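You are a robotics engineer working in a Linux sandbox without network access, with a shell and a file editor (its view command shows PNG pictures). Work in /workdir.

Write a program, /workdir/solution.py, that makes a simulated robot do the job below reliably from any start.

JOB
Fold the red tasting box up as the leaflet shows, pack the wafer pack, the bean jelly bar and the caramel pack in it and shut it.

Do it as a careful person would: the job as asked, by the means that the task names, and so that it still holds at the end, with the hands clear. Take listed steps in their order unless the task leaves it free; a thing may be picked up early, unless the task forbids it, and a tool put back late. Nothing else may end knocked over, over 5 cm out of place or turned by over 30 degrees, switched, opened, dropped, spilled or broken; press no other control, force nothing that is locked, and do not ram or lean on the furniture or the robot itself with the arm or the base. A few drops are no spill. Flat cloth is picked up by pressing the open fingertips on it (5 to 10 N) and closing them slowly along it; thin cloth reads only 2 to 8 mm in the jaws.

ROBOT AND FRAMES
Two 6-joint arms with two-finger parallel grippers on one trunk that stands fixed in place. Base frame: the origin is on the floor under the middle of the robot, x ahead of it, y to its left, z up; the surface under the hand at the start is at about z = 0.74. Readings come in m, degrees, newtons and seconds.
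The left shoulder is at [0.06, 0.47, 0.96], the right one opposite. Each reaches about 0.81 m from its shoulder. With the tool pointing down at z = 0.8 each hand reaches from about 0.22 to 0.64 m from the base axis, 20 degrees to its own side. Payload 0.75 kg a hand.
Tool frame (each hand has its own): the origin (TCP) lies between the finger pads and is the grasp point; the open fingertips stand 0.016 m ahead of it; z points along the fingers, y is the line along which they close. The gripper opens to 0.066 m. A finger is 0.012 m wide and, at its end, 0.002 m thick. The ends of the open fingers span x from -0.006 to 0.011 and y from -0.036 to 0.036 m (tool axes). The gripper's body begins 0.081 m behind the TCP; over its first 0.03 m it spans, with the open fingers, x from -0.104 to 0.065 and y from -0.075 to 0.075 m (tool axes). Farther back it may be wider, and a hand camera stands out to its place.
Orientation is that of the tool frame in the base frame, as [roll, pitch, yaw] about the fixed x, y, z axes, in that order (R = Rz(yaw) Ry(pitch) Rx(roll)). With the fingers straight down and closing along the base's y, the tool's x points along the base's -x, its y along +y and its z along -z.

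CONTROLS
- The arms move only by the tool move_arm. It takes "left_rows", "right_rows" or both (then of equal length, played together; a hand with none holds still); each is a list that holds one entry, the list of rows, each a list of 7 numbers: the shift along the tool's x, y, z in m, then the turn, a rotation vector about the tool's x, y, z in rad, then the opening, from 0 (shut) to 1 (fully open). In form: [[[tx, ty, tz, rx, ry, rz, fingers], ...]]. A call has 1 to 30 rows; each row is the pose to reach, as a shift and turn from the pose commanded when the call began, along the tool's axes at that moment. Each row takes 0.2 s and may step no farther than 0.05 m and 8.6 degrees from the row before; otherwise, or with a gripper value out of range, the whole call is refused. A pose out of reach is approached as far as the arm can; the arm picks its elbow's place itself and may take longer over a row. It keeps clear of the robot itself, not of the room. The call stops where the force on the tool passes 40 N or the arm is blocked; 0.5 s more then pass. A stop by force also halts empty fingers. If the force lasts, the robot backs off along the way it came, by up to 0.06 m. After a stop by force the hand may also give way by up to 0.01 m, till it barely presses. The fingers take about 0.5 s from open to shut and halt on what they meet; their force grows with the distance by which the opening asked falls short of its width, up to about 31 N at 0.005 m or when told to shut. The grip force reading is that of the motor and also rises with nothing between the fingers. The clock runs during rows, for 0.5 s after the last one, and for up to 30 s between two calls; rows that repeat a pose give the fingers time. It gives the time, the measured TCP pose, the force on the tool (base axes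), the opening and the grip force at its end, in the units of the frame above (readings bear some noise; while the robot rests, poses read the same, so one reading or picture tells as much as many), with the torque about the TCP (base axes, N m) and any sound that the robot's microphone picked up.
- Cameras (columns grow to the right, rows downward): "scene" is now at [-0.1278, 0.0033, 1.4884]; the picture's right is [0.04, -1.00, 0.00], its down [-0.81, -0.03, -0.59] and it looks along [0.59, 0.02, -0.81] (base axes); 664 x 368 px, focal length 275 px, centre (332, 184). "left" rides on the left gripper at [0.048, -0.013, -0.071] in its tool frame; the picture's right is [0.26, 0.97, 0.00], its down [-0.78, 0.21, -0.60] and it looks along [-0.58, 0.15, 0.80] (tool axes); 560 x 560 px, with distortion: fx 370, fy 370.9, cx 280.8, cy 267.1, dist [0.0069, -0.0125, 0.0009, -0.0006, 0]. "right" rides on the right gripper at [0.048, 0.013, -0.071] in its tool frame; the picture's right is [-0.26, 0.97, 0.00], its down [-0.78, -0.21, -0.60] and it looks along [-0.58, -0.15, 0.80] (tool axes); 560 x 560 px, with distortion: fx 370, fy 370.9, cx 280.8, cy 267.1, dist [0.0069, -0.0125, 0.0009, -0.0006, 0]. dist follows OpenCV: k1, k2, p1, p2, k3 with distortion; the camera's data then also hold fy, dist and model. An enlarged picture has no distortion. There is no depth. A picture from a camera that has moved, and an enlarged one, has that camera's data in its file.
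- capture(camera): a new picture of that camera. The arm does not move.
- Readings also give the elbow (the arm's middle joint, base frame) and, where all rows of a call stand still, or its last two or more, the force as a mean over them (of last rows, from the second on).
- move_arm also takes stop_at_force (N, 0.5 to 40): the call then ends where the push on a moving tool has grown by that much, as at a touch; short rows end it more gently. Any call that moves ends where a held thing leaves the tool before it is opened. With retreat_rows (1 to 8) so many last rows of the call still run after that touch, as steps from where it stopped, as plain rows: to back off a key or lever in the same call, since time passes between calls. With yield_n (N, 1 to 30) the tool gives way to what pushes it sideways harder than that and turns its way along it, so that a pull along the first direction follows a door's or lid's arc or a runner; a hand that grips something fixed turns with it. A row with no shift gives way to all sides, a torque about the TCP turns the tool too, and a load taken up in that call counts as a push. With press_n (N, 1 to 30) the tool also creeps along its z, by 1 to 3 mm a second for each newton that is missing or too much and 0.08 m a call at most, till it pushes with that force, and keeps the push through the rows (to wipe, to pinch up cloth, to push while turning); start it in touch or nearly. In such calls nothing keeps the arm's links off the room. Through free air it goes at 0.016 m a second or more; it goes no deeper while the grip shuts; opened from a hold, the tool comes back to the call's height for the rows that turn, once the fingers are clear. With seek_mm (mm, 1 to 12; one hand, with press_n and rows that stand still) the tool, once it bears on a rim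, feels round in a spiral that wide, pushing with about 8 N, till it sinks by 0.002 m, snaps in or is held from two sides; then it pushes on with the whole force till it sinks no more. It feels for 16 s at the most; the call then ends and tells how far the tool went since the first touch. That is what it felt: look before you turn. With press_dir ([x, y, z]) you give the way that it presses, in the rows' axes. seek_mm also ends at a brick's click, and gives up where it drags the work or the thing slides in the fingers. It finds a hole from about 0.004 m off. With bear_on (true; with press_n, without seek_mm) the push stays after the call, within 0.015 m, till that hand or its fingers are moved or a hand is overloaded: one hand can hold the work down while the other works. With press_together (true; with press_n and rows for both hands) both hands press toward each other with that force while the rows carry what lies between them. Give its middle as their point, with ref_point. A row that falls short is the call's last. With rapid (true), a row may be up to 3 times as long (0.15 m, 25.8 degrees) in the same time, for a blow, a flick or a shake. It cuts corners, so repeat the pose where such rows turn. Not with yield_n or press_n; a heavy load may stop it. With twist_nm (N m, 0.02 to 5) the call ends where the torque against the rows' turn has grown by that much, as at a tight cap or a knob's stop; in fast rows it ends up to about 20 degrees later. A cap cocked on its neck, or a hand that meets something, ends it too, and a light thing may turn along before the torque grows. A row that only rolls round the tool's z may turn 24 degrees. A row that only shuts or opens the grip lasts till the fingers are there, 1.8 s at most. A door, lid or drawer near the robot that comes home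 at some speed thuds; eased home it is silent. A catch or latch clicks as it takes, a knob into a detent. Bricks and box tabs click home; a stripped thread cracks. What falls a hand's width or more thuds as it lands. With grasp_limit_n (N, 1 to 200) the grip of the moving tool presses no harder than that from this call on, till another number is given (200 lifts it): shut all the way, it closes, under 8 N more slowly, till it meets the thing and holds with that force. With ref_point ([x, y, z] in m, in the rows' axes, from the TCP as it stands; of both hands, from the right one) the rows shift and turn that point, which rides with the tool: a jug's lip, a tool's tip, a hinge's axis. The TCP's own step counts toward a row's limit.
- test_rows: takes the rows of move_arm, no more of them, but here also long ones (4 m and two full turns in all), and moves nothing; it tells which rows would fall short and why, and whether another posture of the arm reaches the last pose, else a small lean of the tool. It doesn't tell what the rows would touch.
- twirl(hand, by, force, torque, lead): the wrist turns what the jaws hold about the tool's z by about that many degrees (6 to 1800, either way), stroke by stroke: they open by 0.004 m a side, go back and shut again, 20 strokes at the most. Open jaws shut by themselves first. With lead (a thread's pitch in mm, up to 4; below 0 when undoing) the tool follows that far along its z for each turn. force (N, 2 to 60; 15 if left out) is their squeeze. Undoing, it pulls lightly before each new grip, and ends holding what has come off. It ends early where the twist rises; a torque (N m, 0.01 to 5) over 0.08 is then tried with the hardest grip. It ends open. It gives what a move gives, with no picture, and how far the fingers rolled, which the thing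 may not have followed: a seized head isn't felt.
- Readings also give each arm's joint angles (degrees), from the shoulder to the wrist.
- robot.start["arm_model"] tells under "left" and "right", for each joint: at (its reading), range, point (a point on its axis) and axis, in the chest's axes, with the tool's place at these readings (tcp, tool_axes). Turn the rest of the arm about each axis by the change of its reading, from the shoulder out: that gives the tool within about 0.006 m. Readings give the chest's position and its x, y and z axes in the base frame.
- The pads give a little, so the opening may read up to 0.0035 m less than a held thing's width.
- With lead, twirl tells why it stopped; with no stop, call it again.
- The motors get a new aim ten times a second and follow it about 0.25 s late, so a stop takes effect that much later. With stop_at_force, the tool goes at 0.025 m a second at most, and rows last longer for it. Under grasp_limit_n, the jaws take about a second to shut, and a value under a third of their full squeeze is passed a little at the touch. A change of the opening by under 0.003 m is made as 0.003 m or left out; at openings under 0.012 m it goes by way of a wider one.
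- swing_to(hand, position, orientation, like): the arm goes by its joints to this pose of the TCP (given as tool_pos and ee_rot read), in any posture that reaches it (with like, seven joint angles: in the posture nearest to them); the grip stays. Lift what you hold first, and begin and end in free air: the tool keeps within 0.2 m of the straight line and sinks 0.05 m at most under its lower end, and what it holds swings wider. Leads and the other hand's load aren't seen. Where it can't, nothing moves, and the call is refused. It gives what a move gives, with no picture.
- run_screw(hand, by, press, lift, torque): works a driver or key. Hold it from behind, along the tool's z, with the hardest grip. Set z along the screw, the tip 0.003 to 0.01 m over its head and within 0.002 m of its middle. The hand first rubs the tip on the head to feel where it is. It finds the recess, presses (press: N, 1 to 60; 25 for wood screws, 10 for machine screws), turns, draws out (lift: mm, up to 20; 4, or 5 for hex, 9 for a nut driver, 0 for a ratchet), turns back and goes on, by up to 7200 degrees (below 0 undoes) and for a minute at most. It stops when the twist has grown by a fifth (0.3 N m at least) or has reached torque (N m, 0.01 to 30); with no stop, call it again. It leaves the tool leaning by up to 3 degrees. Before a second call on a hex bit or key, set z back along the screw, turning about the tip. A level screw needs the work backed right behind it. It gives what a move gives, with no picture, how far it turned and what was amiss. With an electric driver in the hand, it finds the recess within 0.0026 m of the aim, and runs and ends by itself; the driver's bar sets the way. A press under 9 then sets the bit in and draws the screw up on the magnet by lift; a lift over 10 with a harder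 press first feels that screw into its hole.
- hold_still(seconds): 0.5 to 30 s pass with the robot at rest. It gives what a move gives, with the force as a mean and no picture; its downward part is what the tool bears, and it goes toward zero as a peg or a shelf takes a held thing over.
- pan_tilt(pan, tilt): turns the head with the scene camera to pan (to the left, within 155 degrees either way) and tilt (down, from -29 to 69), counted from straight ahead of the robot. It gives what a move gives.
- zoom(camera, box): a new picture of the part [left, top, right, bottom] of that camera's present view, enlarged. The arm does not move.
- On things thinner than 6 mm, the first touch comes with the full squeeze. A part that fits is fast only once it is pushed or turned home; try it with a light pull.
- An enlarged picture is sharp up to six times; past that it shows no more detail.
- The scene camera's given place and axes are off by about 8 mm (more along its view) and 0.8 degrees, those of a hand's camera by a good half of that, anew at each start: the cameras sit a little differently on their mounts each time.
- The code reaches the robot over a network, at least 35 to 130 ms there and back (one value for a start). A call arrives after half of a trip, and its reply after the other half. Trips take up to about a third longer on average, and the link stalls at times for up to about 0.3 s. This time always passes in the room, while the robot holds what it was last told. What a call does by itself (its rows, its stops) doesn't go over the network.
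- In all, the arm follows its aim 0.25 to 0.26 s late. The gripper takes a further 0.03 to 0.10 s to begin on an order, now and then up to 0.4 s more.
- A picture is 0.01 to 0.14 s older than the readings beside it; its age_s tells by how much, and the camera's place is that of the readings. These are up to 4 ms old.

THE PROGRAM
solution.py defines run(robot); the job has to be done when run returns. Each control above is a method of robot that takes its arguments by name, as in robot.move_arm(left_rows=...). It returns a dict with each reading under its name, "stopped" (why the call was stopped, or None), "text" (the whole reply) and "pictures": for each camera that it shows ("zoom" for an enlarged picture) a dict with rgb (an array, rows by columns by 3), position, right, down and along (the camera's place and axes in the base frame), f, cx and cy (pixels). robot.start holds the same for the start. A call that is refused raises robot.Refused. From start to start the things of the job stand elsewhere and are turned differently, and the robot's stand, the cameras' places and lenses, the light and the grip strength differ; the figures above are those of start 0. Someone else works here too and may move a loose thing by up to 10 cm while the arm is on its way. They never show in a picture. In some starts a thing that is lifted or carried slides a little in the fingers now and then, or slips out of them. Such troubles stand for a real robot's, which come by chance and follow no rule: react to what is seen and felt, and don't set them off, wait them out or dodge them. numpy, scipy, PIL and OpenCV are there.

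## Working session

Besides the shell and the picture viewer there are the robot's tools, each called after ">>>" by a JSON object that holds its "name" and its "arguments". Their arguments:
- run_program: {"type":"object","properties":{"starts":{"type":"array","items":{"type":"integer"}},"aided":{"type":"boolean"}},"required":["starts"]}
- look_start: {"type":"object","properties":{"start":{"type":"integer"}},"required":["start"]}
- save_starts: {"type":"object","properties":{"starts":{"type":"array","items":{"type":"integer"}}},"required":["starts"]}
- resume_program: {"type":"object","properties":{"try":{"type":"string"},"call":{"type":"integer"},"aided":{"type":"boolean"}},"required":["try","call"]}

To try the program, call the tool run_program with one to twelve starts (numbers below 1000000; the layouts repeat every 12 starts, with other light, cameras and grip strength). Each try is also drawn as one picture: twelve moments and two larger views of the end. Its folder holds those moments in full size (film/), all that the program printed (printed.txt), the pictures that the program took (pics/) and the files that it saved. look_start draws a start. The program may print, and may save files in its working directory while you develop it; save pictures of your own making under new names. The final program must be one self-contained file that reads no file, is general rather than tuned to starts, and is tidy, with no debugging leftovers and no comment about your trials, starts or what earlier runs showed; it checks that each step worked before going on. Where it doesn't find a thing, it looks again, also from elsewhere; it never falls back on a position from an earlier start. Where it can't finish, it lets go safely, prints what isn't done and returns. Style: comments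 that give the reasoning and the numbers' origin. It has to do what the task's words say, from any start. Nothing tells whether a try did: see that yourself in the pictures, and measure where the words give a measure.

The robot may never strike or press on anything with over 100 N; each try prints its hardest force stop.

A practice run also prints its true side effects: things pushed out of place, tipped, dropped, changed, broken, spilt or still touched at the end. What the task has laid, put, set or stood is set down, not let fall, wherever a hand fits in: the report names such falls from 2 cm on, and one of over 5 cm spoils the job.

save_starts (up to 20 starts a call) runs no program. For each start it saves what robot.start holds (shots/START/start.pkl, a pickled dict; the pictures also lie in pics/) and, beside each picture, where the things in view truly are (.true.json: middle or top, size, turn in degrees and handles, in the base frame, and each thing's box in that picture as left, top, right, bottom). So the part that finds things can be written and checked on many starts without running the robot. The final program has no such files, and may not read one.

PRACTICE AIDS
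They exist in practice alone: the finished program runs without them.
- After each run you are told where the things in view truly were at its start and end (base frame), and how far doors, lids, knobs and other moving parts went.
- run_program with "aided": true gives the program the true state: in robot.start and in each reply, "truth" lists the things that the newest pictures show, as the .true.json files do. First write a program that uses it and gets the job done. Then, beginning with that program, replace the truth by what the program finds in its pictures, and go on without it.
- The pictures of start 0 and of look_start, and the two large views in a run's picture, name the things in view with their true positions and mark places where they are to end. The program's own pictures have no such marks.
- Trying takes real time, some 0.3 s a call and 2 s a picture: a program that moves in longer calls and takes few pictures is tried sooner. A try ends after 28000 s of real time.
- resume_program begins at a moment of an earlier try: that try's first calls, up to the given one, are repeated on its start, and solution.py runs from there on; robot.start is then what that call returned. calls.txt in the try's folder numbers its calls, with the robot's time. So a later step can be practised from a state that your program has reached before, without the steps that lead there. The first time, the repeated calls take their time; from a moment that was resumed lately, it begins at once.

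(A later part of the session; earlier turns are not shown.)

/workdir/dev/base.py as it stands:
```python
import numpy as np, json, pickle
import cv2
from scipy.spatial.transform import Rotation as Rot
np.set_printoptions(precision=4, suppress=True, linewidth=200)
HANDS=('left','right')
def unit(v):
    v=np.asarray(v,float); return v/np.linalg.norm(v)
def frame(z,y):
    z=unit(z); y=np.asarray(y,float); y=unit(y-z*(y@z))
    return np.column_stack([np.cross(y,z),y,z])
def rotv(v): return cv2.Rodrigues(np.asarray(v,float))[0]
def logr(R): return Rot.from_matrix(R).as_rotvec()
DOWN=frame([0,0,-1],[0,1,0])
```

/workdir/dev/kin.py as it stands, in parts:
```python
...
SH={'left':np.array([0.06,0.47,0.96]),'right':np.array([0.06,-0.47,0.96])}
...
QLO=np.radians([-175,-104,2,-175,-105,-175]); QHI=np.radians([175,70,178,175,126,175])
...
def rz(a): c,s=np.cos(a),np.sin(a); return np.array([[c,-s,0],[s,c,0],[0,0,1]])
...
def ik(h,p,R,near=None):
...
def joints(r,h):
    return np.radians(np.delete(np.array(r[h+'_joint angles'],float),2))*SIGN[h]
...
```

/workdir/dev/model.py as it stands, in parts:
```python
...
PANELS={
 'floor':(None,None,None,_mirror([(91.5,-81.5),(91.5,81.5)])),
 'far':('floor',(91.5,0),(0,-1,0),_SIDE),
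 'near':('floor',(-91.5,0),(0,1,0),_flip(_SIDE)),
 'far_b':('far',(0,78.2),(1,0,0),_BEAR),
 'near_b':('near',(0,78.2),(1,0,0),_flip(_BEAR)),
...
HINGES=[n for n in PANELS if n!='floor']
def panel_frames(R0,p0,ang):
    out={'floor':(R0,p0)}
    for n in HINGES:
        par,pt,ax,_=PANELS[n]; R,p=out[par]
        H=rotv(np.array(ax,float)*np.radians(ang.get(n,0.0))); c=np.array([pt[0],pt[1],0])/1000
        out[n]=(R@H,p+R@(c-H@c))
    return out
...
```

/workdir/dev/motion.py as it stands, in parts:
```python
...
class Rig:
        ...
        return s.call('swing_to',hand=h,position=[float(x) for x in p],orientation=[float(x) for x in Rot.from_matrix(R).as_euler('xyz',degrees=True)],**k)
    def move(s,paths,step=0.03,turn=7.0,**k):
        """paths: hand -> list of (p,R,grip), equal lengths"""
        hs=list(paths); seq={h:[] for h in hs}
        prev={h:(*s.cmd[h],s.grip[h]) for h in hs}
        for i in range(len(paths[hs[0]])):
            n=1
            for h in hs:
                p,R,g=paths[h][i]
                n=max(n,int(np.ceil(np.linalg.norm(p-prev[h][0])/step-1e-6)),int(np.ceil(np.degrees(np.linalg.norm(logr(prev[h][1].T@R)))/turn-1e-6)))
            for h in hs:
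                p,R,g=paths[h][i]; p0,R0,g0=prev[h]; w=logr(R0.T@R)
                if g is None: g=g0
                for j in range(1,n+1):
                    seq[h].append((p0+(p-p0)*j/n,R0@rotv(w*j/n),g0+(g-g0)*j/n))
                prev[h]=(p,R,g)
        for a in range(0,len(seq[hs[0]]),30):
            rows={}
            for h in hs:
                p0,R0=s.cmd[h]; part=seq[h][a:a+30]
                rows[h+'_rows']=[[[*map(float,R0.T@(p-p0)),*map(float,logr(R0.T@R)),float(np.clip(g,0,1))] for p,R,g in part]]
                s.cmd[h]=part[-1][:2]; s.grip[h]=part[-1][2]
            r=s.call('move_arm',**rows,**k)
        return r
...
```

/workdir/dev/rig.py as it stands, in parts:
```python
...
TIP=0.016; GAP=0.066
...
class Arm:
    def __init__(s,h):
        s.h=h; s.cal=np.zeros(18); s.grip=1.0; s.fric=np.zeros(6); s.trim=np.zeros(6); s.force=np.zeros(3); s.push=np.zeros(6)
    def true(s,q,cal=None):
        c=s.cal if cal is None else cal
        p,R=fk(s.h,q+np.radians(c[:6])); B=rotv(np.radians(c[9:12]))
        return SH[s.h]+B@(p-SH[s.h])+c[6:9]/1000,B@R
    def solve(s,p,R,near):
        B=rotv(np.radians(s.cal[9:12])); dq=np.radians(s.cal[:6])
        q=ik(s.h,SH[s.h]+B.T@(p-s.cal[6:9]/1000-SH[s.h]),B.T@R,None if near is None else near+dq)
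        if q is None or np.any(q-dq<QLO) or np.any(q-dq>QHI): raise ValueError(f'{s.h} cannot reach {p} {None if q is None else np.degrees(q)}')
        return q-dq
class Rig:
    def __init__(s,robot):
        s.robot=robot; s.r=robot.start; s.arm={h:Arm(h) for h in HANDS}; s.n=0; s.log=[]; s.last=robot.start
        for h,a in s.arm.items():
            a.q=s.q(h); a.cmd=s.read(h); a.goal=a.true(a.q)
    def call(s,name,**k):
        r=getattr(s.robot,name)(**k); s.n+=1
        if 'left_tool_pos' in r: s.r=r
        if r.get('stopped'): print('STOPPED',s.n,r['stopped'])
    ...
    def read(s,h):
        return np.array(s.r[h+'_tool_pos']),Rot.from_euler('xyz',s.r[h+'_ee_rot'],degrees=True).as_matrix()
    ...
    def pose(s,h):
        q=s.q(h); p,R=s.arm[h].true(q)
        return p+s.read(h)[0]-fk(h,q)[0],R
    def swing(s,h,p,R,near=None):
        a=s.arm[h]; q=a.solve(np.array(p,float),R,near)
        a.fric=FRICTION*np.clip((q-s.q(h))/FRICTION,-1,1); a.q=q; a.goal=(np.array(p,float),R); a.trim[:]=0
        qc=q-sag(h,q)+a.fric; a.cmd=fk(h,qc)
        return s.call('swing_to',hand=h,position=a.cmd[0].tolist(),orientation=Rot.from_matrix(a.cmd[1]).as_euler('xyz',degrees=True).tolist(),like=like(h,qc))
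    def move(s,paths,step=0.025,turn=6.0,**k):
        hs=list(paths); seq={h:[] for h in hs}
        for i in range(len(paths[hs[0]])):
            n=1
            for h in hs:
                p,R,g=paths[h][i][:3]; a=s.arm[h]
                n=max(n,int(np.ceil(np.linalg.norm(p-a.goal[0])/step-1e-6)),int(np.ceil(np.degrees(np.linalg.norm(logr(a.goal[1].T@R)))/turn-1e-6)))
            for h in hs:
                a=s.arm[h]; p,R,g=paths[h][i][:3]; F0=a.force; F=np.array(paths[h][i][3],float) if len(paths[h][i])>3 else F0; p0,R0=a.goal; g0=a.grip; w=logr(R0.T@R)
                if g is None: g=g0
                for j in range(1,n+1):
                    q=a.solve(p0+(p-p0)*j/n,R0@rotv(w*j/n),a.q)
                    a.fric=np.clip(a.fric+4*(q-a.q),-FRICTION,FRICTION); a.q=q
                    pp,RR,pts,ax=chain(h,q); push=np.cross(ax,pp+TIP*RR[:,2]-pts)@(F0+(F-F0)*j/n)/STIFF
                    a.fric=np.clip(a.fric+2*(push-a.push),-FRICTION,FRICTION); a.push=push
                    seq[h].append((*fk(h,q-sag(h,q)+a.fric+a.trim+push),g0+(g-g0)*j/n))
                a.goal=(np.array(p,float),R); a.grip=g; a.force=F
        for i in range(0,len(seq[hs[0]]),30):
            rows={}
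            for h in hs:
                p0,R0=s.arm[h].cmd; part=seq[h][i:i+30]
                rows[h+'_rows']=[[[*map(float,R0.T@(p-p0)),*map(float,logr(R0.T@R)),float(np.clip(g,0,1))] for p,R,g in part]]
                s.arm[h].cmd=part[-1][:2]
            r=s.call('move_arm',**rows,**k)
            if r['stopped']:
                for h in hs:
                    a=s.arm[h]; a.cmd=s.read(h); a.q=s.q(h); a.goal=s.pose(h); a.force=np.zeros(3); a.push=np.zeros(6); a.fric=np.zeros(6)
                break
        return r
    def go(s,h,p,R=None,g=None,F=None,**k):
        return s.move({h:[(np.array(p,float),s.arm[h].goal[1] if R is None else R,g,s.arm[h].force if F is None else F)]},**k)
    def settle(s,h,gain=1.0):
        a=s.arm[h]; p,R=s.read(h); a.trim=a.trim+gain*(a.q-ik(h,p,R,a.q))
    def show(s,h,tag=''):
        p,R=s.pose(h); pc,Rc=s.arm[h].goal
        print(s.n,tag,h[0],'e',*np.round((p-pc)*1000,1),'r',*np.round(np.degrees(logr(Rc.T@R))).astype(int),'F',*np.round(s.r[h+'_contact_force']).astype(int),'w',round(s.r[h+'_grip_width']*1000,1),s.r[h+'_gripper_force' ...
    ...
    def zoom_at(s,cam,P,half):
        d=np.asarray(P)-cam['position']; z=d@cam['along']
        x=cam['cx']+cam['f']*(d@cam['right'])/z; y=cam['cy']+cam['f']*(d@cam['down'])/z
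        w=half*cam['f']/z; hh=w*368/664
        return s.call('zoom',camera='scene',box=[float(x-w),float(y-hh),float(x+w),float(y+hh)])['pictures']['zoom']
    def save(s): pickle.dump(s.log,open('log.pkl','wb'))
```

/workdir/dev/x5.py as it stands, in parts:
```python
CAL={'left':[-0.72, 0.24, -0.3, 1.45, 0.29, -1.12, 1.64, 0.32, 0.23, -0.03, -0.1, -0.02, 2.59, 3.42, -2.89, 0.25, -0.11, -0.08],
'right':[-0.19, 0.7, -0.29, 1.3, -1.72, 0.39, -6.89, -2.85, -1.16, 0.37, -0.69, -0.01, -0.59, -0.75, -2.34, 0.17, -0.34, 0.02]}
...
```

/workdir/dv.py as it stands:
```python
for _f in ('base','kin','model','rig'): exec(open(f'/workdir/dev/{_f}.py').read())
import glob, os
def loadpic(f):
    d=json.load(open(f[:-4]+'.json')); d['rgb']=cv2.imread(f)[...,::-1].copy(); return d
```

>>> {"name": "resume_program", "arguments": {"try": "017_start5", "call": 31, "aided": true}}

```text
start 5: the program ran to its end; ended at 76 s after 17 calls; force stops 0; side effects: taster lid is still touched; picture: runs/018_start5/film.png
truly, at the start (base frame, m): red tasting box middle [0.399, 0.015, 0.741], turned -6.0 degrees; wafer pack middle [0.604, -0.246, 0.75], turned 32.0 degrees; red tasting box inside top [0.399, 0.017, 0.743], turned -6.0 degrees; bean jelly bar middle [0.367, -0.227, 0.75], turned -24.0 degrees; caramel pack middle [0.348, 0.454, 0.749], turned -6.0 degrees; red tasting box inner wall middle [0.383, -0.146, 0.741], turned to 0.0 degrees (shut 90.0, open 0.0); red tasting box wall top middle [0.385, -0.118, 0.741], turned to -0.0 degrees (shut 90.0, open 0.0); red tasting box front wall middle [0.388, -0.091, 0.741], turned to -0.0 degrees (shut 90.0, open 0.0); red tasting box left front ear middle [0.273, -0.08, 0.741], turned to -0.0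 degrees (shut 90.0, open 0.0); red tasting box right front ear middle [0.504, -0.104, 0.741], turned to -0.0 degrees (shut 90.0, open 0.0); red tasting box left back ear middle [0.295, 0.132, 0.741], turned to 0.0 degrees (shut 90.0, open 0.0); red tasting box back wall middle [0.41, 0.121, 0.741], turned to -0.0 degrees (shut 90.0, open 0.0); red tasting box left lid wing middle [0.316, 0.235, 0.741], turned to 0.0 degrees (shut 90.0, open 0.0); red tasting box lid middle [0.421, 0.221, 0.741], turned to 0.0 degrees (shut 90.0, open 0.0); red tasting box left side middle [0.284, 0.027, 0.741], turned to 0.0 degrees (shut 90.0, open 0.0); red tasting box right side middle [0.515, 0.003, 0.741], turned to 0.0 degrees (shut 90.0, open 0.0)
truly, at the end (base frame, m): red tasting box middle [0.381, 0.016, 0.865], turned -14.0 degrees; wafer pack middle [0.604, -0.246, 0.75], turned 32.0 degrees; red tasting box inside top [0.38, 0.018, 0.866], turned -14.0 degrees; bean jelly bar middle [0.367, -0.227, 0.75], turned -24.0 degrees; caramel pack middle [0.348, 0.454, 0.749], turned -6.0 degrees; red tasting box left lid wing middle [0.347, 0.239, 0.811], turned to 71.4 degrees (shut 90.0, open 0.0); red tasting box lid middle [0.411, 0.221, 0.879], turned to -1.8 degrees (shut 90.0, open 0.0); red tasting box lid flap middle [0.425, 0.316, 0.885], turned to 2.5 degrees (shut 90.0, open 0.0); red tasting box left back ear middle [0.333, 0.137, 0.776], turned to 0.0 degrees (shut 90.0, open 0.0); red tasting box back wall middle [0.395, 0.122, 0.873], turned to -0.5 degrees (shut 90.0, open 0.0); red tasting box right lid wing middle [0.467, 0.21, 0.968], turned to 0.9 degrees (shut 90.0, open 0.0); red tasting box left side middle [0.319, 0.032, 0.768], turned to 0.2 degrees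 (shut 90.0, open 0.0); red tasting box right back ear middle [0.456, 0.106, 0.97], turned to 0.1 degrees (shut 90.0, open 0.0); short divider middle [0.343, -0.47, 0.762], turned -90.0 degrees; short divider middle [0.307, -0.47, 0.762], turned -90.0 degrees; short divider middle [0.379, -0.47, 0.762], turned -90.0 degrees
truly, parts that move: red tasting box inner wall turns from 90 (shut) to 0 (open) degrees: 0 at the start, 0 to 0 on the way, 0 at the end; red tasting box wall top turns from 90 (shut) to 0 (open) degrees: -0 at the start, -0 to -0 on the way, -0 at the end; red tasting box front wall turns from 90 (shut) to 0 (open) degrees: -0 at the start, -0 to -0 on the way, -0 at the end; red tasting box left front ear turns from 90 (shut) to 0 (open) degrees: -0 at the start, -0 to -0 on the way, -0 at the end; red tasting box right front ear turns from 90 (shut) to 0 (open) degrees: -0 at the start, -0 to -0 on the way, -0 at the end; red tasting box left back ear turns from 90 (shut) to 0 (open) degrees: 0 at the start, 0 to 0 on the way, 0 at the end; red tasting box back wall turns from 90 (shut) to 0 (open) degrees: -0 at the start, -0.5 to -0 on the way, -0.5 at the end; red tasting box left lid wing turns from 90 (shut) to 0 (open) degrees: 0 at the start, 0 to 135.3 on the way, 71.4 at the end
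4 at l e -0.3 1.3 -2.3 r 0 0 0 F 3 -3 0 w 32.8 0.0 B407,19,1,-7,t0 N lid wing=59 lid flap=2
5 shut l e -0.1 0.9 -1.7 r 0 0 1 F 3 -2 1 w 1.9 33.3 B405,20,1,-7,t0 N lid wing=65 lid flap=2
6 120 l e -0.4 1.0 2.5 r -1 1 0 F -9 4 3 w 1.8 32.5 B404,20,2,-8,t1 N lid wing=118 lid flap=2
7 130 l e 0.6 0.2 -0.0 r 0 1 0 F -9 4 4 w 1.9 33.1 B406,19,1,-7,t0 N lid wing=129 lid flap=2
8 137 l e 0.1 -0.2 1.1 r 0 0 0 F -9 5 4 w 1.9 33.2 B406,18,1,-7,t1 N lid wing=135 lid flap=2
9 out l e -2.4 -1.2 3.2 r 1 1 0 F -12 4 8 w 34.4 0.1 B418,12,1,-11,t0 N lid wing=93 lid flap=2
10 straddle l e 5.7 0.5 1.3 r -2 1 0 F 4 -4 15 w 33.1 0.1 B416,14,1,-11,t0 N lid wing=92 lid flap=2
11 26 l e 1.8 2.4 0.9 r -1 1 0 F -11 5 16 w 25.1 0.1 B417,14,1,-12,t0 N lid wing=95 lid flap=2
12 20 l e 0.2 3.0 0.0 r 0 2 0 F -14 6 16 w 19.0 0.1 B418,15,1,-11,t0 N lid wing=107 lid flap=2
13 14 l e -0.7 3.2 0.0 r 0 2 0 F -9 3 16 w 12.3 0.1 B417,15,1,-11,t0 N lid wing=117 lid flap=2
14 9 l e -0.3 3.1 0.0 r 0 2 0 F -15 7 17 w 7.4 0.1 B417,15,1,-11,t0 N lid wing=124 lid flap=2
15 5 l e -0.0 2.7 0.3 r 0 2 0 F -15 6 18 w 4.2 0.0 B417,14,1,-11,t0 N lid wing=128 lid flap=2
17 up l e 1.4 -0.1 -0.4 r 0 1 0 F 8 -4 -4 w 66.0 0.1 B382,16,123,-14,t57 N lid wing=71 lid=-2 lid flap=2
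```

```bash
cd /workdir
python3 - <<'E'
import json,numpy as np
from collections import defaultdict
D=defaultdict(list)
for s in range(12):
    T=json.load(open(f'shots/{s}/pics/000_scene.true.json'))['things']
    b=[t for t in T if t['name']=='red tasting box'][0]; c=np.array(b['centre'][:2])
    f=[t for t in T if t['name'].endswith('lid flap') or t['name'].endswith('box lid')]
    d=np.array(f[-1]['pivot'][:2])-c; a=np.arctan2(d[1],d[0])-np.pi/2
    R=np.array([[np.cos(a),np.sin(a)],[-np.sin(a),np.cos(a)]])
    for t in T:
        if 'pivot' in t: D[t['name']].append(R@(np.array(t['pivot'][:2])-c)*1000)
for k,v in D.items(): print(k,len(v),np.mean(v,0).round(1),np.std(v,0).round(1))
E
cat dev/x0.py | head -3; cat cal4.py | head -40
```

```text
red tasting box left lid wing 12 [-86.9 207.4] [0.5 0.5]
red tasting box left back ear 12 [-116.8   78. ] [0.4 0.4]
red tasting box lid 12 [1.000e-01 1.306e+02] [0.2 0.4]
red tasting box back wall 12 [-0.1 81.5] [0.3 0.4]
red tasting box lid flap 7 [  0.  283.6] [0.  0.4]
red tasting box left side 12 [-91.6  -0.1] [0.5 0.4]
red tasting box right lid wing 5 [ 86.9 207.4] [0.4 0.1]
red tasting box right back ear 7 [116.7  78.2] [0.4 0.5]
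red tasting box left front ear 12 [-116.9  -78.2] [0.6 0.5]
red tasting box right side 6 [91.4  0.1] [0.3 0.4]
red tasting box inner wall 9 [  -0.4 -137.5] [0.7 0.5]
red tasting box front wall 11 [  0.  -81.6] [0.5 0.4]
red tasting box wall top 10 [  -0.2 -130.6] [0.7 0.5]
red tasting box right front ear 5 [116.7 -78.4] [0.7 0.5]
CAL={'left':[-1.13, 1.28, -0.85, 4.39, 0.23, -5.0, -2.81, -3.98, 1.93, 0.09, -0.47, -0.03, 3.64, 1.73, -0.57, 0.15, -0.3, -0.14],
'right':[-0.48, -0.23, 0.14, 2.46, 2.01, 0.07, 9.21, -4.98, 0.58, 0.3, -0.1, -0.01, 5.87, 4.01, -3.9, -0.17, -0.11, -0.04]}
Z=np.array([0,0,1.])
exec(open('dv.py').read())
from scipy.optimize import least_squares
np.set_printoptions(precision=1)
out=[o for o in pickle.load(open('cal2.pkl','rb')) if o['med']<1.2 and np.linalg.norm(o['x'][:3])<0.06]
def grav(h,q):
    p,R,pts,ax=chain(h,q); wr=pts[3]; el=pts[2]
    ms=[(0.8,(SH[h]+el)/2,2),(0.7,(el+wr)/2,3),(0.9,wr+0.09*R[:,2]-0.01*R[:,0],6)]
    return np.array([sum(ax[j]@np.cross(c-pts[j],[0,0,-9.81*m]) for m,c,k in ms if j<k) for j in range(6)])
for mode in ('off+cam+base',):
  print('==',mode)
  for st in (0,5,11):
    for h in HANDS:
        D=[o for o in out if o['st']==st and o['h']==h]
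        for o in D: o['g']=grav(h,o['q'])
        pri=np.r_[[3]*6,[4 if 'cam' in mode else 1e-3]*3,[.5 if 'cam' in mode else 1e-3]*3,np.array([1e-3,.3,.5,2,2,1e-3])*(1 if 'grav' in mode else 1e-3),[3 if 'base' in mode else .5]*3,[.5 if 'base' in mode else .1]*3,[1 if 'gain' in mode else 1e-3]*6]
        def errs(y):
            y=y*pri; E=[]
            for o in D:
                p0,R0=fk(h,o['q']); p,R=fk(h,o['q']+np.radians(y[:6]+y[12:18]*o['g']+y[24:30]*o['q']))
                B=rotv(np.radians(y[21:24])); p=SH[h]+B@(p-SH[h])+y[18:21]/1000; R=B@R
                Dm=R@rotv(np.radians(y[9:12]))@R0.T
                cp=o['tp']+(p-p0)+R@R0.T@(o['cp']-o['tp'])+R@y[6:9]/1000
                E.append(np.r_[cp-Dm@(o['cp']-o['tp'])-o['tp'],logr(Dm)]-o['x'])
            return np.array(E)
        def res(y):
            E=errs(y); return np.r_[(E[:,:3]/0.001).ravel(),(E[:,3:]/np.radians(0.3)).ravel(),y]
        s=least_squares(res,np.zeros(30),loss='soft_l1',f_scale=2); E=errs(s.x); y=s.x*pri
        print(st,h,np.round(y[:6],2).tolist()+np.round(y[18:24],2).tolist()+np.round(y[6:12],2).tolist())
```

```bash
cd /workdir; python3 - <<'E'
s=open('dev/rig.py').read()
s=s.replace("s.push=np.zeros(6)\n    def true","s.push=np.zeros(6); s.at=0.0\n    def true")
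s=s.replace("push=np.cross(ax,pp+TIP*RR[:,2]-pts)","push=np.cross(ax,pp+TIP*RR[:,2]+a.at*GAP/2*(a.width or g0+(g-g0)*j/n)*RR[:,1]-pts)")
s=s.replace("s.at=0.0","s.at=0.0; s.width=None")
s=s.replace("class Rig:","""    def plan(s,poses):
        best=None
        for flip in (1,-1):
            try:
                q=s.solve(*poses[0][:2],None)
                if flip<0: q=s.solve(*poses[0][:2],np.array([*q[:3],q[3]-np.pi*np.sign(q[3]),-q[4],q[5]-np.pi*np.sign(q[5])]))
                Q=[q]
                for (p0,R0,*_),(p,R,*_) in zip(poses,poses[1:]):
                    w=logr(R0.T@R); n=1+int(np.linalg.norm(w)/0.15+np.linalg.norm(p-p0)/0.05)
                    for j in range(1,n+1): Q.append(s.solve(p0+(p-p0)*j/n,R0@rotv(w*j/n),Q[-1]))
            except ValueError: continue
            Q=np.array(Q); room=np.degrees(np.minimum(Q-QLO,QHI-Q).min(0))
            cost=np.sum(np.maximum(0,np.array([10,10,15,30,15,30])-room)**2)/10+np.maximum(0,25-np.degrees(np.abs(Q[:,4]).min()))**2/10+np.degrees(np.abs(Q[:,[3,5]]).max(0)).sum()/50
            if best is None or cost<best[0]: best=(cost,Q[0])
        return best
class Rig:""")
open('dev/rig.py','w').write(s)
E
cat > dev/box.py <<'E'
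Z=np.array([0,0,1.])
TRUE={'left side':'near','right side':'far','left back ear':'near_b','right back ear':'far_b','left front ear':'near_f','right front ear':'far_f','front wall':'front','wall top':'rim','inner wall':'inner','back wall':'back','lid':'lid','left lid wing':'near_w','right lid wing':'far_w','lid flap':'flap'}
MID={'near':(-91.5,0),'far':(91.5,0),'near_b':(-116.8,78.2),'far_b':(116.8,78.2),'near_f':(-116.8,-78.2),'far_f':(116.8,-78.2),'front':(0,-81.5),'rim':(0,-130.6),'inner':(0,-137.5),'back':(0,81.5),'lid':(0,130.6),'near_w':(-87.1,207.4),'far_w':(87.1,207.4),'flap':(0,283.6)}
class Box:
    def __init__(s): s.p=np.zeros(3); s.R=np.eye(3); s.ang={n:0.0 for n in HINGES}
    def frames(s,**ang): return panel_frames(s.R,s.p,{**s.ang,**ang})
    def at(s,u,v,z=0,panel='floor',**ang):
        R,p=s.frames(**ang)[panel]; return p+R@np.array([u,v,z])/1000
    def crease(s,name,along,**ang):
        par,pt,ax,_=PANELS[name]; R,p=s.frames(**ang)[par]; ax=np.array(ax,float)
        c=np.array([pt[0],pt[1],0])+np.abs(ax)*along
        return p+R@c/1000,R@np.cross(Z,ax),R[:,2],R@ax
    def from_truth(s,truth):
        A=[];B=[]; piv={}
        for t in truth:
            if t['name']=='red tasting box': c=np.array(t['centre']); yaw=t['yaw']; s.tilt=t['tilt']
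            n=TRUE.get(t['name'][16:])
            if n: s.ang[n]=t['now']; piv[n]=t['pivot']
        F=panel_frames(np.eye(3),np.zeros(3),s.ang)
        for n,pv in piv.items():
            R,p=F[n]; A.append((p+R@np.array([*MID[n],0])/1000)[:2]); B.append(pv[:2])
        if len(A)<3: print('few parts'); return
        A=np.array(A);B=np.array(B); a=A-A.mean(0); b=B-B.mean(0)
        th=np.arctan2((a[:,0]*b[:,1]-a[:,1]*b[:,0]).sum(),(a*b).sum()); s.R=rz(th)
        s.p=np.array([*(B.mean(0)-s.R[:2,:2]@A.mean(0)),0.7415])
    def __str__(s): return f"{s.p[0]*1000:.0f},{s.p[1]*1000:.0f},{np.degrees(np.arctan2(s.R[1,0],s.R[0,0])):.1f} "+' '.join(f'{n}={a:.0f}' for n,a in s.ang.items() if abs(a)>1.5)
class Job:
    def __init__(s,robot):
        s.g=g=Rig(robot); s.box=Box(); s.cam=robot.start['pictures'].get('scene') if robot.start.get('pictures') else None
        for h in HANDS: g.arm[h].cal=np.array(CAL[h]); g.arm[h].goal=g.pose(h)
        g.truth=s.state
        s.cam=g.call('capture',camera='scene')['pictures']['scene']; s.state()
    def state(s):
        s.seen=Box(); s.seen.ang=dict(getattr(s,'lastang',s.box.ang)); s.seen.from_truth(s.g.last.get('truth',[])); s.lastang=s.seen.ang
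        return str(s.seen)
    def look(s):
        s.state()
        if s.seen.p[2]: s.box=s.seen
    def park(s,h):
        s.rise(h); s.g.swing(h,[0.30,0.47 if h=='left' else -0.45,0.98],DOWN)
    def rise(s,h,z=0.88):
        g=s.g; p,R=g.arm[h].goal
        if p[2]<z-0.005:
            for k in (0,.3,.6,1):
                q=np.array([*(p[:2]+k*0.1*unit(SH[h][:2]-p[:2])),z])
                if g.arm[h].plan([(p,R),(q,R)]): return g.go(h,q,R,F=np.zeros(3),step=0.04)
    def choose(s,options):
        best=None
        for extra,h,poses,key in options:
            r=s.g.arm[h].plan(poses)
            if r and (best is None or r[0]+extra<best[0]): best=(r[0]+extra,h,r[1],key)
        if best is None: raise ValueError('no way to reach')
        return best
    def enter(s,h,q,p,R,grip):
        g=s.g; a=g.arm[h]; s.rise(h)
        for k in (0,.3,.6,1):
            top=np.array([*(p[:2]+k*0.1*unit(SH[h][:2]-p[:2])),max(p[2],0.88)])
            try: a.solve(top,R,q); break
            except ValueError: pass
        g.swing(h,top,R,q); g.go(h,p,R,grip,step=0.04,grasp_limit_n=200)
def straddle_pose(c,n,up,d,phi,w,lean,sign,dz=0.0):
    a=np.radians(phi); y=n*np.cos(a)+up*np.sin(a); z=n*np.sin(a)-up*np.cos(a)
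    R=frame(rotv(y*np.radians(lean))@z,sign*y)
    low=0.006*abs(R[:,0]@up)+0.002*max(0,np.sin(a))
    return c-n*d/1000+up*((1.5+dz)/1000+low)+y*w/2000-TIP*R[:,2],R
def straddle_state(th,L,d,phi):
    a,f=np.radians([th,phi]); m=np.array([np.sin(a),-np.cos(a)]); I=np.array([-d,1.5+2*max(0,np.sin(f))]); y=np.array([np.cos(f),np.sin(f)])
    E=L*np.array([np.cos(a),np.sin(a)])+1.5*m-I
    return (E@y if th-phi<90 else (1.5-I@m)/(y@m)),E@[-y[1],y[0]]
WIDE={'near':49.3,'far':49.3,'near_w':40.9,'far_w':40.9,'flap':40.4,'inner':46.3}
SPOTS={'near':(0,-35,35),'far':(0,-35,35,-55,55),'near_w':(220,),'far_w':(220,240),'flap':(0,-30),'inner':(0,)}
HANDS_FOR={'near':HANDS,'far':HANDS,'near_w':('left',),'far_w':('left',),'flap':('left',),'inner':('right',)}
def straddle_choice(J,name,d,top,hands=None):
    opts=[]
    for h in hands or HANDS_FOR[name]:
        for along in SPOTS[name]:
            c,n,up,ax=J.box.crease(name,along)
            for lean in (0,-10,10,-20,20,-30,30):
                for sign in (1,-1):
                    P=[straddle_pose(c,n,up,d,phi,w,lean,sign,dz) for phi,w,dz in((0,64,50),(-3,64,0),(top/2,50,0),(top,30,0),(top,66,20))]
                    opts.append((abs(lean)/2+(along!=SPOTS[name][0]),h,P,(along,lean,sign)))
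    return J.choose(opts)
def lift(J,name,sq=12,press=15,top=40,turn=5,phi0=-3.0,hands=None,steps=None):
    g=J.g; J.look(); L=WIDE[name]; d=min(18,60-L)
    cost,h,q,(along,lean,sign)=straddle_choice(J,name,d,top,hands); a=g.arm[h]
    print('lift',name,h,along,lean,sign,round(cost,1),np.degrees(q).round())
    c,n,up,ax=J.box.crease(name,along)
    P=lambda phi,w,dz=0: straddle_pose(c,n,up,d,phi,w,lean,sign,dz); w0=min(66,L+d+5)
    J.enter(h,q,*P(phi0,w0,12),w0/66); a.at=-sign
    g.move({h:[(*P(phi0,w0,4),None)]},step=0.008); g.settle(h)
    g.move({h:[(*P(phi0,w0),None,[0,0,0]),(*P(phi0,w0),None,-Z*press/2),(*P(phi0,w0),None,-Z*press)]},step=0.008); g.show(h,'down')
    a.width=(L+d)/66
    g.move({h:[(*P(phi0,L+d),0)]*3},grasp_limit_n=sq); g.show(h,'shut')
    w1=g.r[h+'_grip_width']*1000; dw=w1-(L+d)
    for ph in steps or [top]:
        ph0=phi0 if ph==(steps or [top])[0] else last; last=ph
        path=[]
        for phi in np.linspace(ph0,ph,int(np.ceil((ph-ph0)/turn))+1)[1:]:
            f=np.radians(phi-phi0); w=d*np.cos(f)+np.sqrt(L*L-(d*np.sin(f))**2)+dw; path.append((*P(phi,w),0))
        g.move({h:path},turn=8); g.show(h,f'{ph} w{w:.0f}')
    a.width=None
    g.move({h:[(*P(top,w),None,[0,0,0]),(*P(top,w,3),None)]})
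    g.move({h:[(*P(top,66,4),1),(*P(top,66,6),1),(*P(top/2,66,35),1),(*P(0,66,50),1)]},grasp_limit_n=200); g.show(h,'up')
    return h
def drag(J,x,y,yaw):
    g=J.g
    for i in range(3):
        J.look(); b=J.box; goal=Box(); goal.p=np.array([x,y,b.p[2]]); goal.R=rz(np.radians(yaw))
        if max(np.linalg.norm(b.at(0,v)-goal.at(0,v)) for v in(-100,250))<0.008: return
        way={}
        for h,v in(('left',230),('right',-110)):
            way[h]=[(k.at(-30,v,1.5+dz)+Z*TIP,frame(-Z,k.R[:,1])) for k,dz in((b,15),(b,0),(goal,0),(goal,15))]
            J.enter(h,g.arm[h].plan(way[h])[1],*way[h][0],1); g.arm[h].at=0
        g.move({h:[(*way[h][1],1,[0,0,0]),(*way[h][1],1,-Z*6),(*way[h][2],1),(*way[h][2],1,[0,0,0]),(*way[h][3],1)] for h in HANDS},step=0.012); g.show('left','drag')
E
for s in 0 5; do head -2 dev/x$s.py > dev/c$s.py; done; python3 cal4.py 2>/dev/null | grep '^11' | python3 -c "
import sys
print('CAL={'+','.join(\"'%s':%s\"%(l.split()[1],l.split(' ',2)[2].strip()) for l in sys.stdin)+'}')" > dev/c11.py; cat dev/c11.py
cat > dev/e8.py <<'E'
def run(robot):
    J=Job(robot); g=J.g
    drag(J,0.375,0.02,0)
    for h in HANDS: J.park(h)
    g.zoom_at(J.cam,J.box.at(0,60),0.33)
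    for name in ('near','far','inner','far_w','flap'):
        h=lift(J,name,top=25 if name=='inner' else 40); J.park(h)
    g.save()
E
./mk box.py c5.py e8.py; python3 dry.py 5
```

```text
CAL={'left':[-0.29, -0.0, -0.54, 0.4, -2.44, -2.39, -10.47, -0.09, -0.49, 0.28, -0.22, -0.01, -4.45, 1.36, 11.68, 0.19, -0.18, -0.07],'right':[0.44, 0.76, -0.23, -0.74, -1.11, 0.65, -3.42, -1.65, 0.95, 0.2, -0.59, 0.01, 1.63, -0.04, -1.75, 0.2, -0.11, 0.03]}

left min [-61. -22.  39. -28.  35. -37.] max [  1.  70. 127.   2. 102.  53.]
right min [  6. -20.  42. -83.  19. -56.] max [ 53.  62. 125.  18.  76.  57.]Traceback (most recent call last):
  File "/workdir/dry.py", line 40, in <module>
    with contextlib.redirect_stdout(buf): S['run'](m)
                                          ~~~~~~~~^^^
  File "solution.py", line 324, in run
    h=lift(J,name,top=25 if name=='inner' else 40); J.park(h)
  File "solution.py", line 303, in lift
    g.move({h:[(*P(top,w),None,[0,0,0]),(*P(top,w,3),None)]})
    ~~~~~~^^^^^^^^^^^^^^^^^^^^^^^^^^^^^^^^^^^^^^^^^^^^^^^^^^^
  File "solution.py", line 177, in move
    r=s.call('move_arm',**rows,**k)
  File "solution.py", line 135, in call
    r=getattr(s.robot,name)(**k); s.n+=1
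  File "/workdir/dry.py", line 29, in move_arm
    assert np.linalg.norm(r[:3]-last)<=0.05*f,'step'; assert np.degrees(np.linalg.norm(S['logr'](lr.T@M)))<=8.6*f,'turn'
           ^^^^^^^^^^^^^^^^^^^^^^^^^^^^^^^^^^
AssertionError: step
```

```bash
cd /workdir; sed -i 's/dw=w1-(L+d)/dw=np.clip(w1-(L+d),-5,5)/' dev/box.py; ./mk box.py c5.py e8.py; python3 dry.py 5
```

```text
left min [-61. -22.  50. -28.  30. -52.] max [  1.  63. 127.  76.  98.  65.]
right min [  6. -20.  42. -75.  20. -56.] max [ 53.  62. 125.  18.  88.  61.]
dry ok
```

>>> {"name": "run_program", "arguments": {"starts": [5], "aided": true}}

```text
start 5: the program crashed; ended at 51 s after 37 calls; force stops 0; side effects: none; picture: runs/019_start5/film.png
truly, at the start (base frame, m): red tasting box middle [0.399, 0.015, 0.741], turned -6.0 degrees; wafer pack middle [0.604, -0.246, 0.75], turned 32.0 degrees; red tasting box inside top [0.399, 0.017, 0.743], turned -6.0 degrees; bean jelly bar middle [0.367, -0.227, 0.75], turned -24.0 degrees; caramel pack middle [0.348, 0.454, 0.749], turned -6.0 degrees; red tasting box inner wall middle [0.383, -0.146, 0.741], turned to 0.0 degrees (shut 90.0, open 0.0); red tasting box wall top middle [0.385, -0.118, 0.741], turned to -0.0 degrees (shut 90.0, open 0.0); red tasting box front wall middle [0.388, -0.091, 0.741], turned to -0.0 degrees (shut 90.0, open 0.0); red tasting box left front ear middle [0.273, -0.08, 0.741], turned to -0.0 degrees (shut 90.0, open 0.0); red tasting box right front ear middle [0.504, -0.104, 0.741], turned to -0.0 degrees (shut 90.0, open 0.0); red tasting box left back ear middle [0.295, 0.132, 0.741], turned to 0.0 degrees (shut 90.0, open 0.0); red tasting box back wall middle [0.41, 0.121,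 0.741], turned to -0.0 degrees (shut 90.0, open 0.0); red tasting box left lid wing middle [0.316, 0.235, 0.741], turned to 0.0 degrees (shut 90.0, open 0.0); red tasting box lid middle [0.421, 0.221, 0.741], turned to 0.0 degrees (shut 90.0, open 0.0); red tasting box left side middle [0.284, 0.027, 0.741], turned to 0.0 degrees (shut 90.0, open 0.0); red tasting box right side middle [0.515, 0.003, 0.741], turned to 0.0 degrees (shut 90.0, open 0.0)
truly, at the end (base frame, m): red tasting box middle [0.377, 0.023, 0.741], turned -1.0 degrees; wafer pack middle [0.604, -0.246, 0.75], turned 32.0 degrees; red tasting box inside top [0.377, 0.025, 0.743], turned -1.0 degrees; bean jelly bar middle [0.367, -0.227, 0.75], turned -24.0 degrees; caramel pack middle [0.348, 0.454, 0.749], turned -6.0 degrees; red tasting box right back ear middle [0.495, 0.127, 0.742], turned to 0.0 degrees (shut 90.0, open 0.0); red tasting box right side middle [0.493, 0.021, 0.742], turned to 0.0 degrees (shut 90.0, open 0.0); red tasting box back wall middle [0.379, 0.13, 0.742], turned to 0.0 degrees (shut 90.0, open 0.0); red tasting box right lid wing middle [0.487, 0.231, 0.742], turned to 0.1 degrees (shut 90.0, open 0.0); red tasting box right front ear middle [0.49, -0.087, 0.742], turned to 0.0 degrees (shut 90.0, open 0.0); short divider middle [0.307, -0.47, 0.762], turned -90.0 degrees; short divider middle [0.343, -0.47, 0.762], turned -90.0 degrees; short divider middle [0.379, -0.47, 0.762], turned -90.0 degrees; red tasting box lid middle [0.381, 0.231, 0.742], turned to -0.0 degrees (shut 90.0, open 0.0); short divider stand middle [0.343, -0.47, 0.748], turned -90.0 degrees; red tasting box front wall middle [0.374, -0.083, 0.742], turned to 0.2 degrees (shut 90.0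, open 0.0)
truly, parts that move: red tasting box inner wall turns from 90 (shut) to 0 (open) degrees: 0 at the start, 0 to 0.2 on the way, 0.2 at the end; red tasting box wall top turns from 90 (shut) to 0 (open) degrees: -0 at the start, -0.1 to -0 on the way, -0.1 at the end; red tasting box front wall turns from 90 (shut) to 0 (open) degrees: -0 at the start, -0 to 0.2 on the way, 0.2 at the end; red tasting box left front ear turns from 90 (shut) to 0 (open) degrees: -0 at the start, -0 to -0 on the way, 0 at the end; red tasting box right front ear turns from 90 (shut) to 0 (open) degrees: -0 at the start, -0 to -0 on the way, 0 at the end; red tasting box left back ear turns from 90 (shut) to 0 (open) degrees: 0 at the start, 0 to 0.1 on the way, 0.1 at the end; red tasting box back wall turns from 90 (shut) to 0 (open) degrees: -0 at the start, -0 to 0.1 on the way, 0 at the end; red tasting box left lid wing turns from 90 (shut) to 0 (open) degrees: 0 at the start, 0 to 0.1 on the way, 0.1 at the end
6 drag l e 0.4 -0.1 1.8 r 0 0 0 F 2 0 -7 w 66.0 0.1 386,16,-2.9 
13 drag l e 2.1 -1.8 1.0 r 0 0 0 F 5 -3 -5 w 66.0 0.1 383,18,-1.7 
20 drag l e 1.9 0.4 1.7 r 0 0 0 F 4 -1 -6 w 66.0 0.1 381,19,-1.0 
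lift near left 35 0 -1 2.6 [-63.  33.  91.  -2.  56.  29.]
29 down l e -0.4 1.7 -0.6 r 0 0 -1 F 2 -1 14 w 66.0 0.1 381,19,-0.9 
30 shut l e -0.1 1.5 -0.3 r 1 0 -1 F -1 4 15 w 59.0 9.6 380,19,-1.0 
31 40 w56 l e 7.3 4.1 -9.9 r -4 2 0 F -5 2 12 w 26.8 0.0 379,21,-1.1 
33 up l e -0.4 0.1 -0.5 r 0 0 0 F 6 -11 -3 w 66.0 0.0 377,23,-1.2 
lift far left 55 0 1 7.1 [-42.  59.  42.  -1.  79.  50.]
Traceback (most recent call last):
  File "solution.py", line 324, in run
    h=lift(J,name,top=25 if name=='inner' else 40); J.park(h)
  File "solution.py", line 290, in lift
    J.enter(h,q,*P(phi0,w0,12),w0/66); a.at=-sign
    ~~~~~~~^^^^^^^^^^^^^^^^^^^^^^^^^^
  File "solution.py", line 261, in enter
    g.swing(h,top,R,q); g.go(h,p,R,grip,step=0.04,grasp_limit_n=200)
                        ~~~~^^^^^^^^^^^^^^^^^^^^^^^^^^^^^^^^^^^^^^^^
  File "solution.py", line 184, in go
    return s.move({h:[(np.array(p,float),s.arm[h].goal[1] if R is None else R,g,s.arm[h].force if F is None else F)]},**k)
           ~~~~~~^^^^^^^^^^^^^^^^^^^^^^^^^^^^^^^^^^^^^^^^^^^^^^^^^^^^^^^^^^^^^^^^^^^^^^^^^^^^^^^^^^^^^^^^^^^^^^^^^^^^^^^^^
  File "solution.py", line 177, in move
    r=s.call('move_arm',**rows,**k)
  File "solution.py", line 135, in call
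    r=getattr(s.robot,name)(**k); s.n+=1
Refused: row 2 steps farther than a row can; nothing moved
```

```bash
cd /workdir; cat > ov.py <<'E'
import pickle,glob,sys
exec(''.join(open('dev/'+f).read() for f in('base.py','kin.py','model.py','rig.py','box.py')))
run,name,h=sys.argv[1:4]; lo,hi=map(int,sys.argv[4:6]); d=glob.glob(f'runs/{run}_*')[0]; exec(open('dev/c%s.py'%d.split('start')[1]).read())
a=Arm(h); a.cal=np.array(CAL[h]); b=Box()
for n,nm,st,r in pickle.load(open(d+'/log.pkl','rb')):
    import io,contextlib
    with contextlib.redirect_stdout(io.StringIO()): b.from_truth(r.get('truth',[]))
    if 'left_tool_pos' not in r or not lo<=n<=hi: continue
    q=ik(h,np.array(r[h+'_tool_pos']),Rot.from_euler('xyz',r[h+'_ee_rot'],degrees=True).as_matrix(),joints(r,h)); p,R=a.true(q); w=r[h+'_grip_width']
    c,nn,up,ax=b.crease(name,0); sg=np.sign(R[:,1]@nn); th=np.radians(b.ang[name])
    o=p+TIP*R[:,2]+sg*w/2*R[:,1]-c; i=p+TIP*R[:,2]-sg*w/2*R[:,1]-c
    e=nn*np.cos(th)+up*np.sin(th); m=-nn*np.sin(th)+up*np.cos(th)
    print(n,f"t{r['t']:.1f} th {b.ang[name]:.1f} phi {np.degrees(np.arcsin(sg*R[:,1]@up)):.1f} inner {i@nn*1000:.1f} {i@up*1000-1.5:.1f} outer along {o@e*1000:.1f} overlap {1.5-o@m*1000:.1f} w {w*1000:.1f} f {r[h+'_gripper_force']}",np.round(r[h+'_contact_force']))
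E
python3 ov.py 010 flap left 5 23; python3 ov.py 013 flap left 5 8;  python3 ov.py 013 near_w left 12 15; python3 ov.py 012 flap left 5 7; python3 ov.py 012 near_w left 11 13;python3 ov.py 012 far_w left 17 19
```

```text
5 t6.1 th 0.1 phi -2.5 inner -14.4 -0.0 outer along 47.4 overlap 2.8 w 61.9 f 0.3 [-0. -2. 19.]
6 t7.3 th 0.2 phi -2.5 inner -14.5 0.2 outer along 40.0 overlap 2.3 w 54.5 f 12.7 [-6.  3. 19.]
7 t8.3 th 3.2 phi -0.4 inner -14.5 0.1 outer along 40.1 overlap 2.5 w 54.6 f 7.3 [-7.  4. 19.]
8 t9.3 th 8.2 phi 3.5 inner -14.5 0.5 outer along 40.2 overlap 2.0 w 54.5 f 5.9 [-6.  4. 19.]
9 t10.5 th 12.0 phi 7.1 inner -14.5 0.2 outer along 40.0 overlap 1.5 w 54.1 f 5.7 [-7.  5. 19.]
11 t12.1 th 0.2 phi 11.0 inner -14.3 0.8 outer along 23.0 overlap -8.0 w 38.0 f 0.1 [-4.  2. 13.]
12 t13.1 th 0.2 phi 13.6 inner -14.1 0.1 outer along 5.0 overlap -4.7 w 19.6 f 0.1 [-4.  2. 14.]
14 t14.2 th 0.2 phi 16.7 inner -15.1 0.2 outer along -15.1 overlap -0.2 w 0.0 f 3.9 [-7.  6. 19.]
15 t16.1 th 0.2 phi 0.1 inner -46.4 29.9 outer along 19.3 overlap -30.0 w 65.6 f 0.1 [ 8. -4. -4.]
16 t17.6 th 0.2 phi -2.5 inner -15.5 13.6 outer along 47.1 overlap -10.6 w 62.6 f 0.1 [ 0. -2.  4.]
17 t19.2 th 0.2 phi -2.5 inner -15.1 0.2 outer along 47.3 overlap 2.7 w 62.5 f 0.1 [ 1. -3. 26.]
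18 t20.4 th 0.2 phi -2.2 inner -14.9 0.3 outer along 40.2 overlap 2.0 w 55.1 f 9.3 [-6.  1. 24.]
19 t21.4 th 3.1 phi -0.1 inner -15.0 0.5 outer along 40.1 overlap 1.8 w 55.0 f 9.0 [-7.  4. 25.]
20 t22.4 th 8.4 phi 3.8 inner -14.8 0.4 outer along 40.3 overlap 1.9 w 54.8 f 8.7 [-9.  6. 25.]
21 t23.4 th 12.5 phi 7.1 inner -15.1 0.4 outer along 40.0 overlap 1.5 w 54.5 f 7.3 [-8.  7. 24.]
23 t25.1 th 0.2 phi 10.3 inner -14.5 0.2 outer along 21.8 overlap -6.8 w 36.9 f 0.1 [-5.  2. 21.]
5 t6.8 th 0.0 phi -2.7 inner -15.4 -0.0 outer along 47.0 overlap 2.9 w 62.5 f 0.0 [ 4. -4. 24.]
6 t8.0 th 0.3 phi -2.5 inner -15.8 -0.3 outer along 39.7 overlap 2.9 w 55.5 f 12.9 [-7.  4. 24.]
7 t9.9 th 15.8 phi 9.4 inner -15.5 0.2 outer along 39.7 overlap 1.7 w 54.5 f 13.2 [-10.   9.  26.]
8 t12.0 th 2.0 phi 17.3 inner -15.0 0.6 outer along -0.4 overlap -5.2 w 15.1 f 0.0 [-0.  1. 16.]
12 t21.1 th 0.3 phi -2.5 inner -16.8 -0.1 outer along 45.9 overlap 3.1 w 62.8 f 0.0 [ 0.  1. 24.]
13 t22.6 th 0.7 phi -2.4 inner -16.8 -0.2 outer along 38.2 overlap 3.0 w 55.1 f 9.7 [-6.  5. 28.]
14 t24.6 th 30.2 phi 19.2 inner -16.5 0.5 outer along 38.7 overlap 1.5 w 52.9 f 9.8 [-13.   5.  26.]
15 t26.4 th 57.5 phi 39.8 inner -16.5 0.9 outer along 39.2 overlap 0.9 w 48.3 f 9.1 [-16.   5.  32.]
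5 t6.2 th 0.2 phi -2.5 inner -14.2 -1.0 outer along 49.2 overlap 3.9 w 63.4 f 0.9 [ 3. -3. 20.]
6 t7.4 th 0.2 phi -2.2 inner -14.5 -0.8 outer along 40.5 overlap 3.0 w 55.0 f 7.9 [-5.  2. 20.]
7 t9.3 th 0.2 phi 26.7 inner -14.3 -0.5 outer along 9.9 overlap -11.7 w 27.1 f 0.0 [-0. -2. 13.]
11 t18.5 th 0.3 phi -2.3 inner -12.0 -0.5 outer along 51.1 overlap 3.3 w 63.1 f 0.5 [ 1. -0. 24.]
12 t19.7 th 0.4 phi -2.5 inner -11.6 -0.3 outer along 39.8 overlap 2.8 w 51.5 f 11.4 [-5.  3. 22.]
13 t21.8 th 32.5 phi 22.6 inner -11.9 -0.3 outer along 38.9 overlap 2.6 w 49.1 f 13.2 [-17.   6.  30.]
17 t29.1 th 0.6 phi -2.5 inner -15.0 -1.2 outer along 47.6 overlap 4.5 w 62.7 f 0.1 [-5.  0. 21.]
18 t30.3 th 0.9 phi -2.2 inner -15.0 -1.1 outer along 39.7 overlap 3.8 w 54.8 f 7.3 [13. -7. 12.]
19 t34.5 th 0.2 phi 26.9 inner -13.8 -0.3 outer along -3.8 overlap -4.7 w 11.2 f 0.1 [-1. -0.  9.]
```

```bash
cd /workdir
python3 - <<'E'
s=open('dev/box.py').read()
s=s.replace("step=0.04","step=0.03")
i=s.index("def straddle_choice"); j=s.index("def drag")
s=s[:i]+'''def overlap(J,h,name,sign):
    J.state(); b=J.seen; p,R=J.g.pose(h); w=J.g.r[h+'_grip_width']; c,nn,up,ax=b.crease(name,0); th=np.radians(b.ang[name])
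    e=nn*np.cos(th)+up*np.sin(th); m=-nn*np.sin(th)+up*np.cos(th); o=p+TIP*R[:,2]+sign*w/2*R[:,1]-c; i=o-sign*w*R[:,1]
    return f"d{-i@nn*1000:.1f} r{o@e*1000:.1f} ov{1.5-o@m*1000+6*abs(R[:,0]@m):.1f}"
def lift(J,name,sq=12,press=15,top=26,psi=30,phi0=-3.0,hands=None,rows=5):
    g=J.g; J.look(); L=WIDE[name]; d=min(18,60-L); opts=[]
    for h in hands or HANDS_FOR[name]:
        for along in SPOTS[name]:
            c,n,up,ax=J.box.crease(name,along)
            for lean in (psi,-psi):
                for sign in (1,-1):
                    P=[straddle_pose(c,n,up,d,phi,w,l,sign,dz) for phi,w,l,dz in((0,64,0,30),(-3,64,0,0),(5,60,lean,0),(top,55,lean,0),(top,66,lean,20))]
                    opts.append(((along!=SPOTS[name][0])+3*(P[2][1][2,0]>0),h,P,(along,lean,sign)))
    cost,h,q,(along,lean,sign)=J.choose(opts); a=g.arm[h]
    print('lift',name,h,along,lean,sign,round(cost,1),np.degrees(q).round())
    c,n,up,ax=J.box.crease(name,along)
    P=lambda phi,w,dz=0,l=0: straddle_pose(c,n,up,d,phi,w,l,sign,dz); w0=min(66,L+d+5)
    J.enter(h,q,*P(phi0,w0,12),w0/66); a.at=-sign
    g.move({h:[(*P(phi0,w0,4),None)]},step=0.008); g.settle(h)
    g.move({h:[(*P(phi0,w0),None,[0,0,0]),(*P(phi0,w0),None,-Z*press/2),(*P(phi0,w0),None,-Z*press)]},step=0.008)
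    a.width=(L+d)/66
    g.move({h:[(*P(phi0,L+d),0)]*2},grasp_limit_n=sq); g.show(h,'shut '+overlap(J,h,name,sign))
    w=g.r[h+'_grip_width']*1000; w=np.clip(w,L+d-5,L+d+5)
    side=np.sign(P(0,w,0,lean)[1][2,0])*-1
    def T(phi,l):
        p,R=P(phi,w,0,l); x0=P(phi,w,0,0)[1][:,0]
        return p-ax*(ax@(side*0.006*(R[:,0]-x0))),R
    g.move({h:[(*T(phi0+f*(top-phi0),k*lean),0) for f,k in((.05,.27),(.1,.53),(.2,.78),(.4,1),(.7,1),(1,1))]},turn=9,rapid=True); g.show(h,f'top '+overlap(J,h,name,sign))
    a.width=None
    g.move({h:[(*T(top,lean),None,[0,0,0]),(*P(top,w,3,lean),None)]})
    g.move({h:[(*P(top,66,4,lean),1),(*P(top,66,6,lean),1),(*P(top/2,66,35,lean),1)]},grasp_limit_n=200); g.show(h,'up')
    return h
'''+s[j:]
s=s.replace("""(*way[h][1],1,-Z*6),(*way[h][2],1),""","""(*way[h][1],1,-Z*4),(way[h][2][0]+0.006*unit(way[h][2][0]-way[h][1][0]),way[h][2][1],1),""")
open('dev/box.py','w').write(s)
E
sed -i 's/lift(J,name,top=25 if name==.inner. else 40)/lift(J,name)/' dev/e8.py; ./mk box.py c5.py e8.py; python3 dry.py 5
```

```text
left min [-38. -22. 104.  -2.  34. -37.] max [  1.  31. 127.  -1.  74.   1.]
right min [  6. -20.  55.  -4.  33. -62.] max [ 66.  54. 125.  51.  81.  57.]Traceback (most recent call last):
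  File "/workdir/dry.py", line 40, in <module>
    with contextlib.redirect_stdout(buf): S['run'](m)
                                          ~~~~~~~~^^^
  File "solution.py", line 324, in run
    h=lift(J,name); J.park(h)
  File "solution.py", line 287, in lift
    cost,h,q,(along,lean,sign)=J.choose(opts); a=g.arm[h]
                               ~~~~~~~~^^^^^^
  File "solution.py", line 253, in choose
    if best is None: raise ValueError('no way to reach')
                     ^^^^^^^^^^^^^^^^^^^^^^^^^^^^^^^^^^^
ValueError: no way to reach
```

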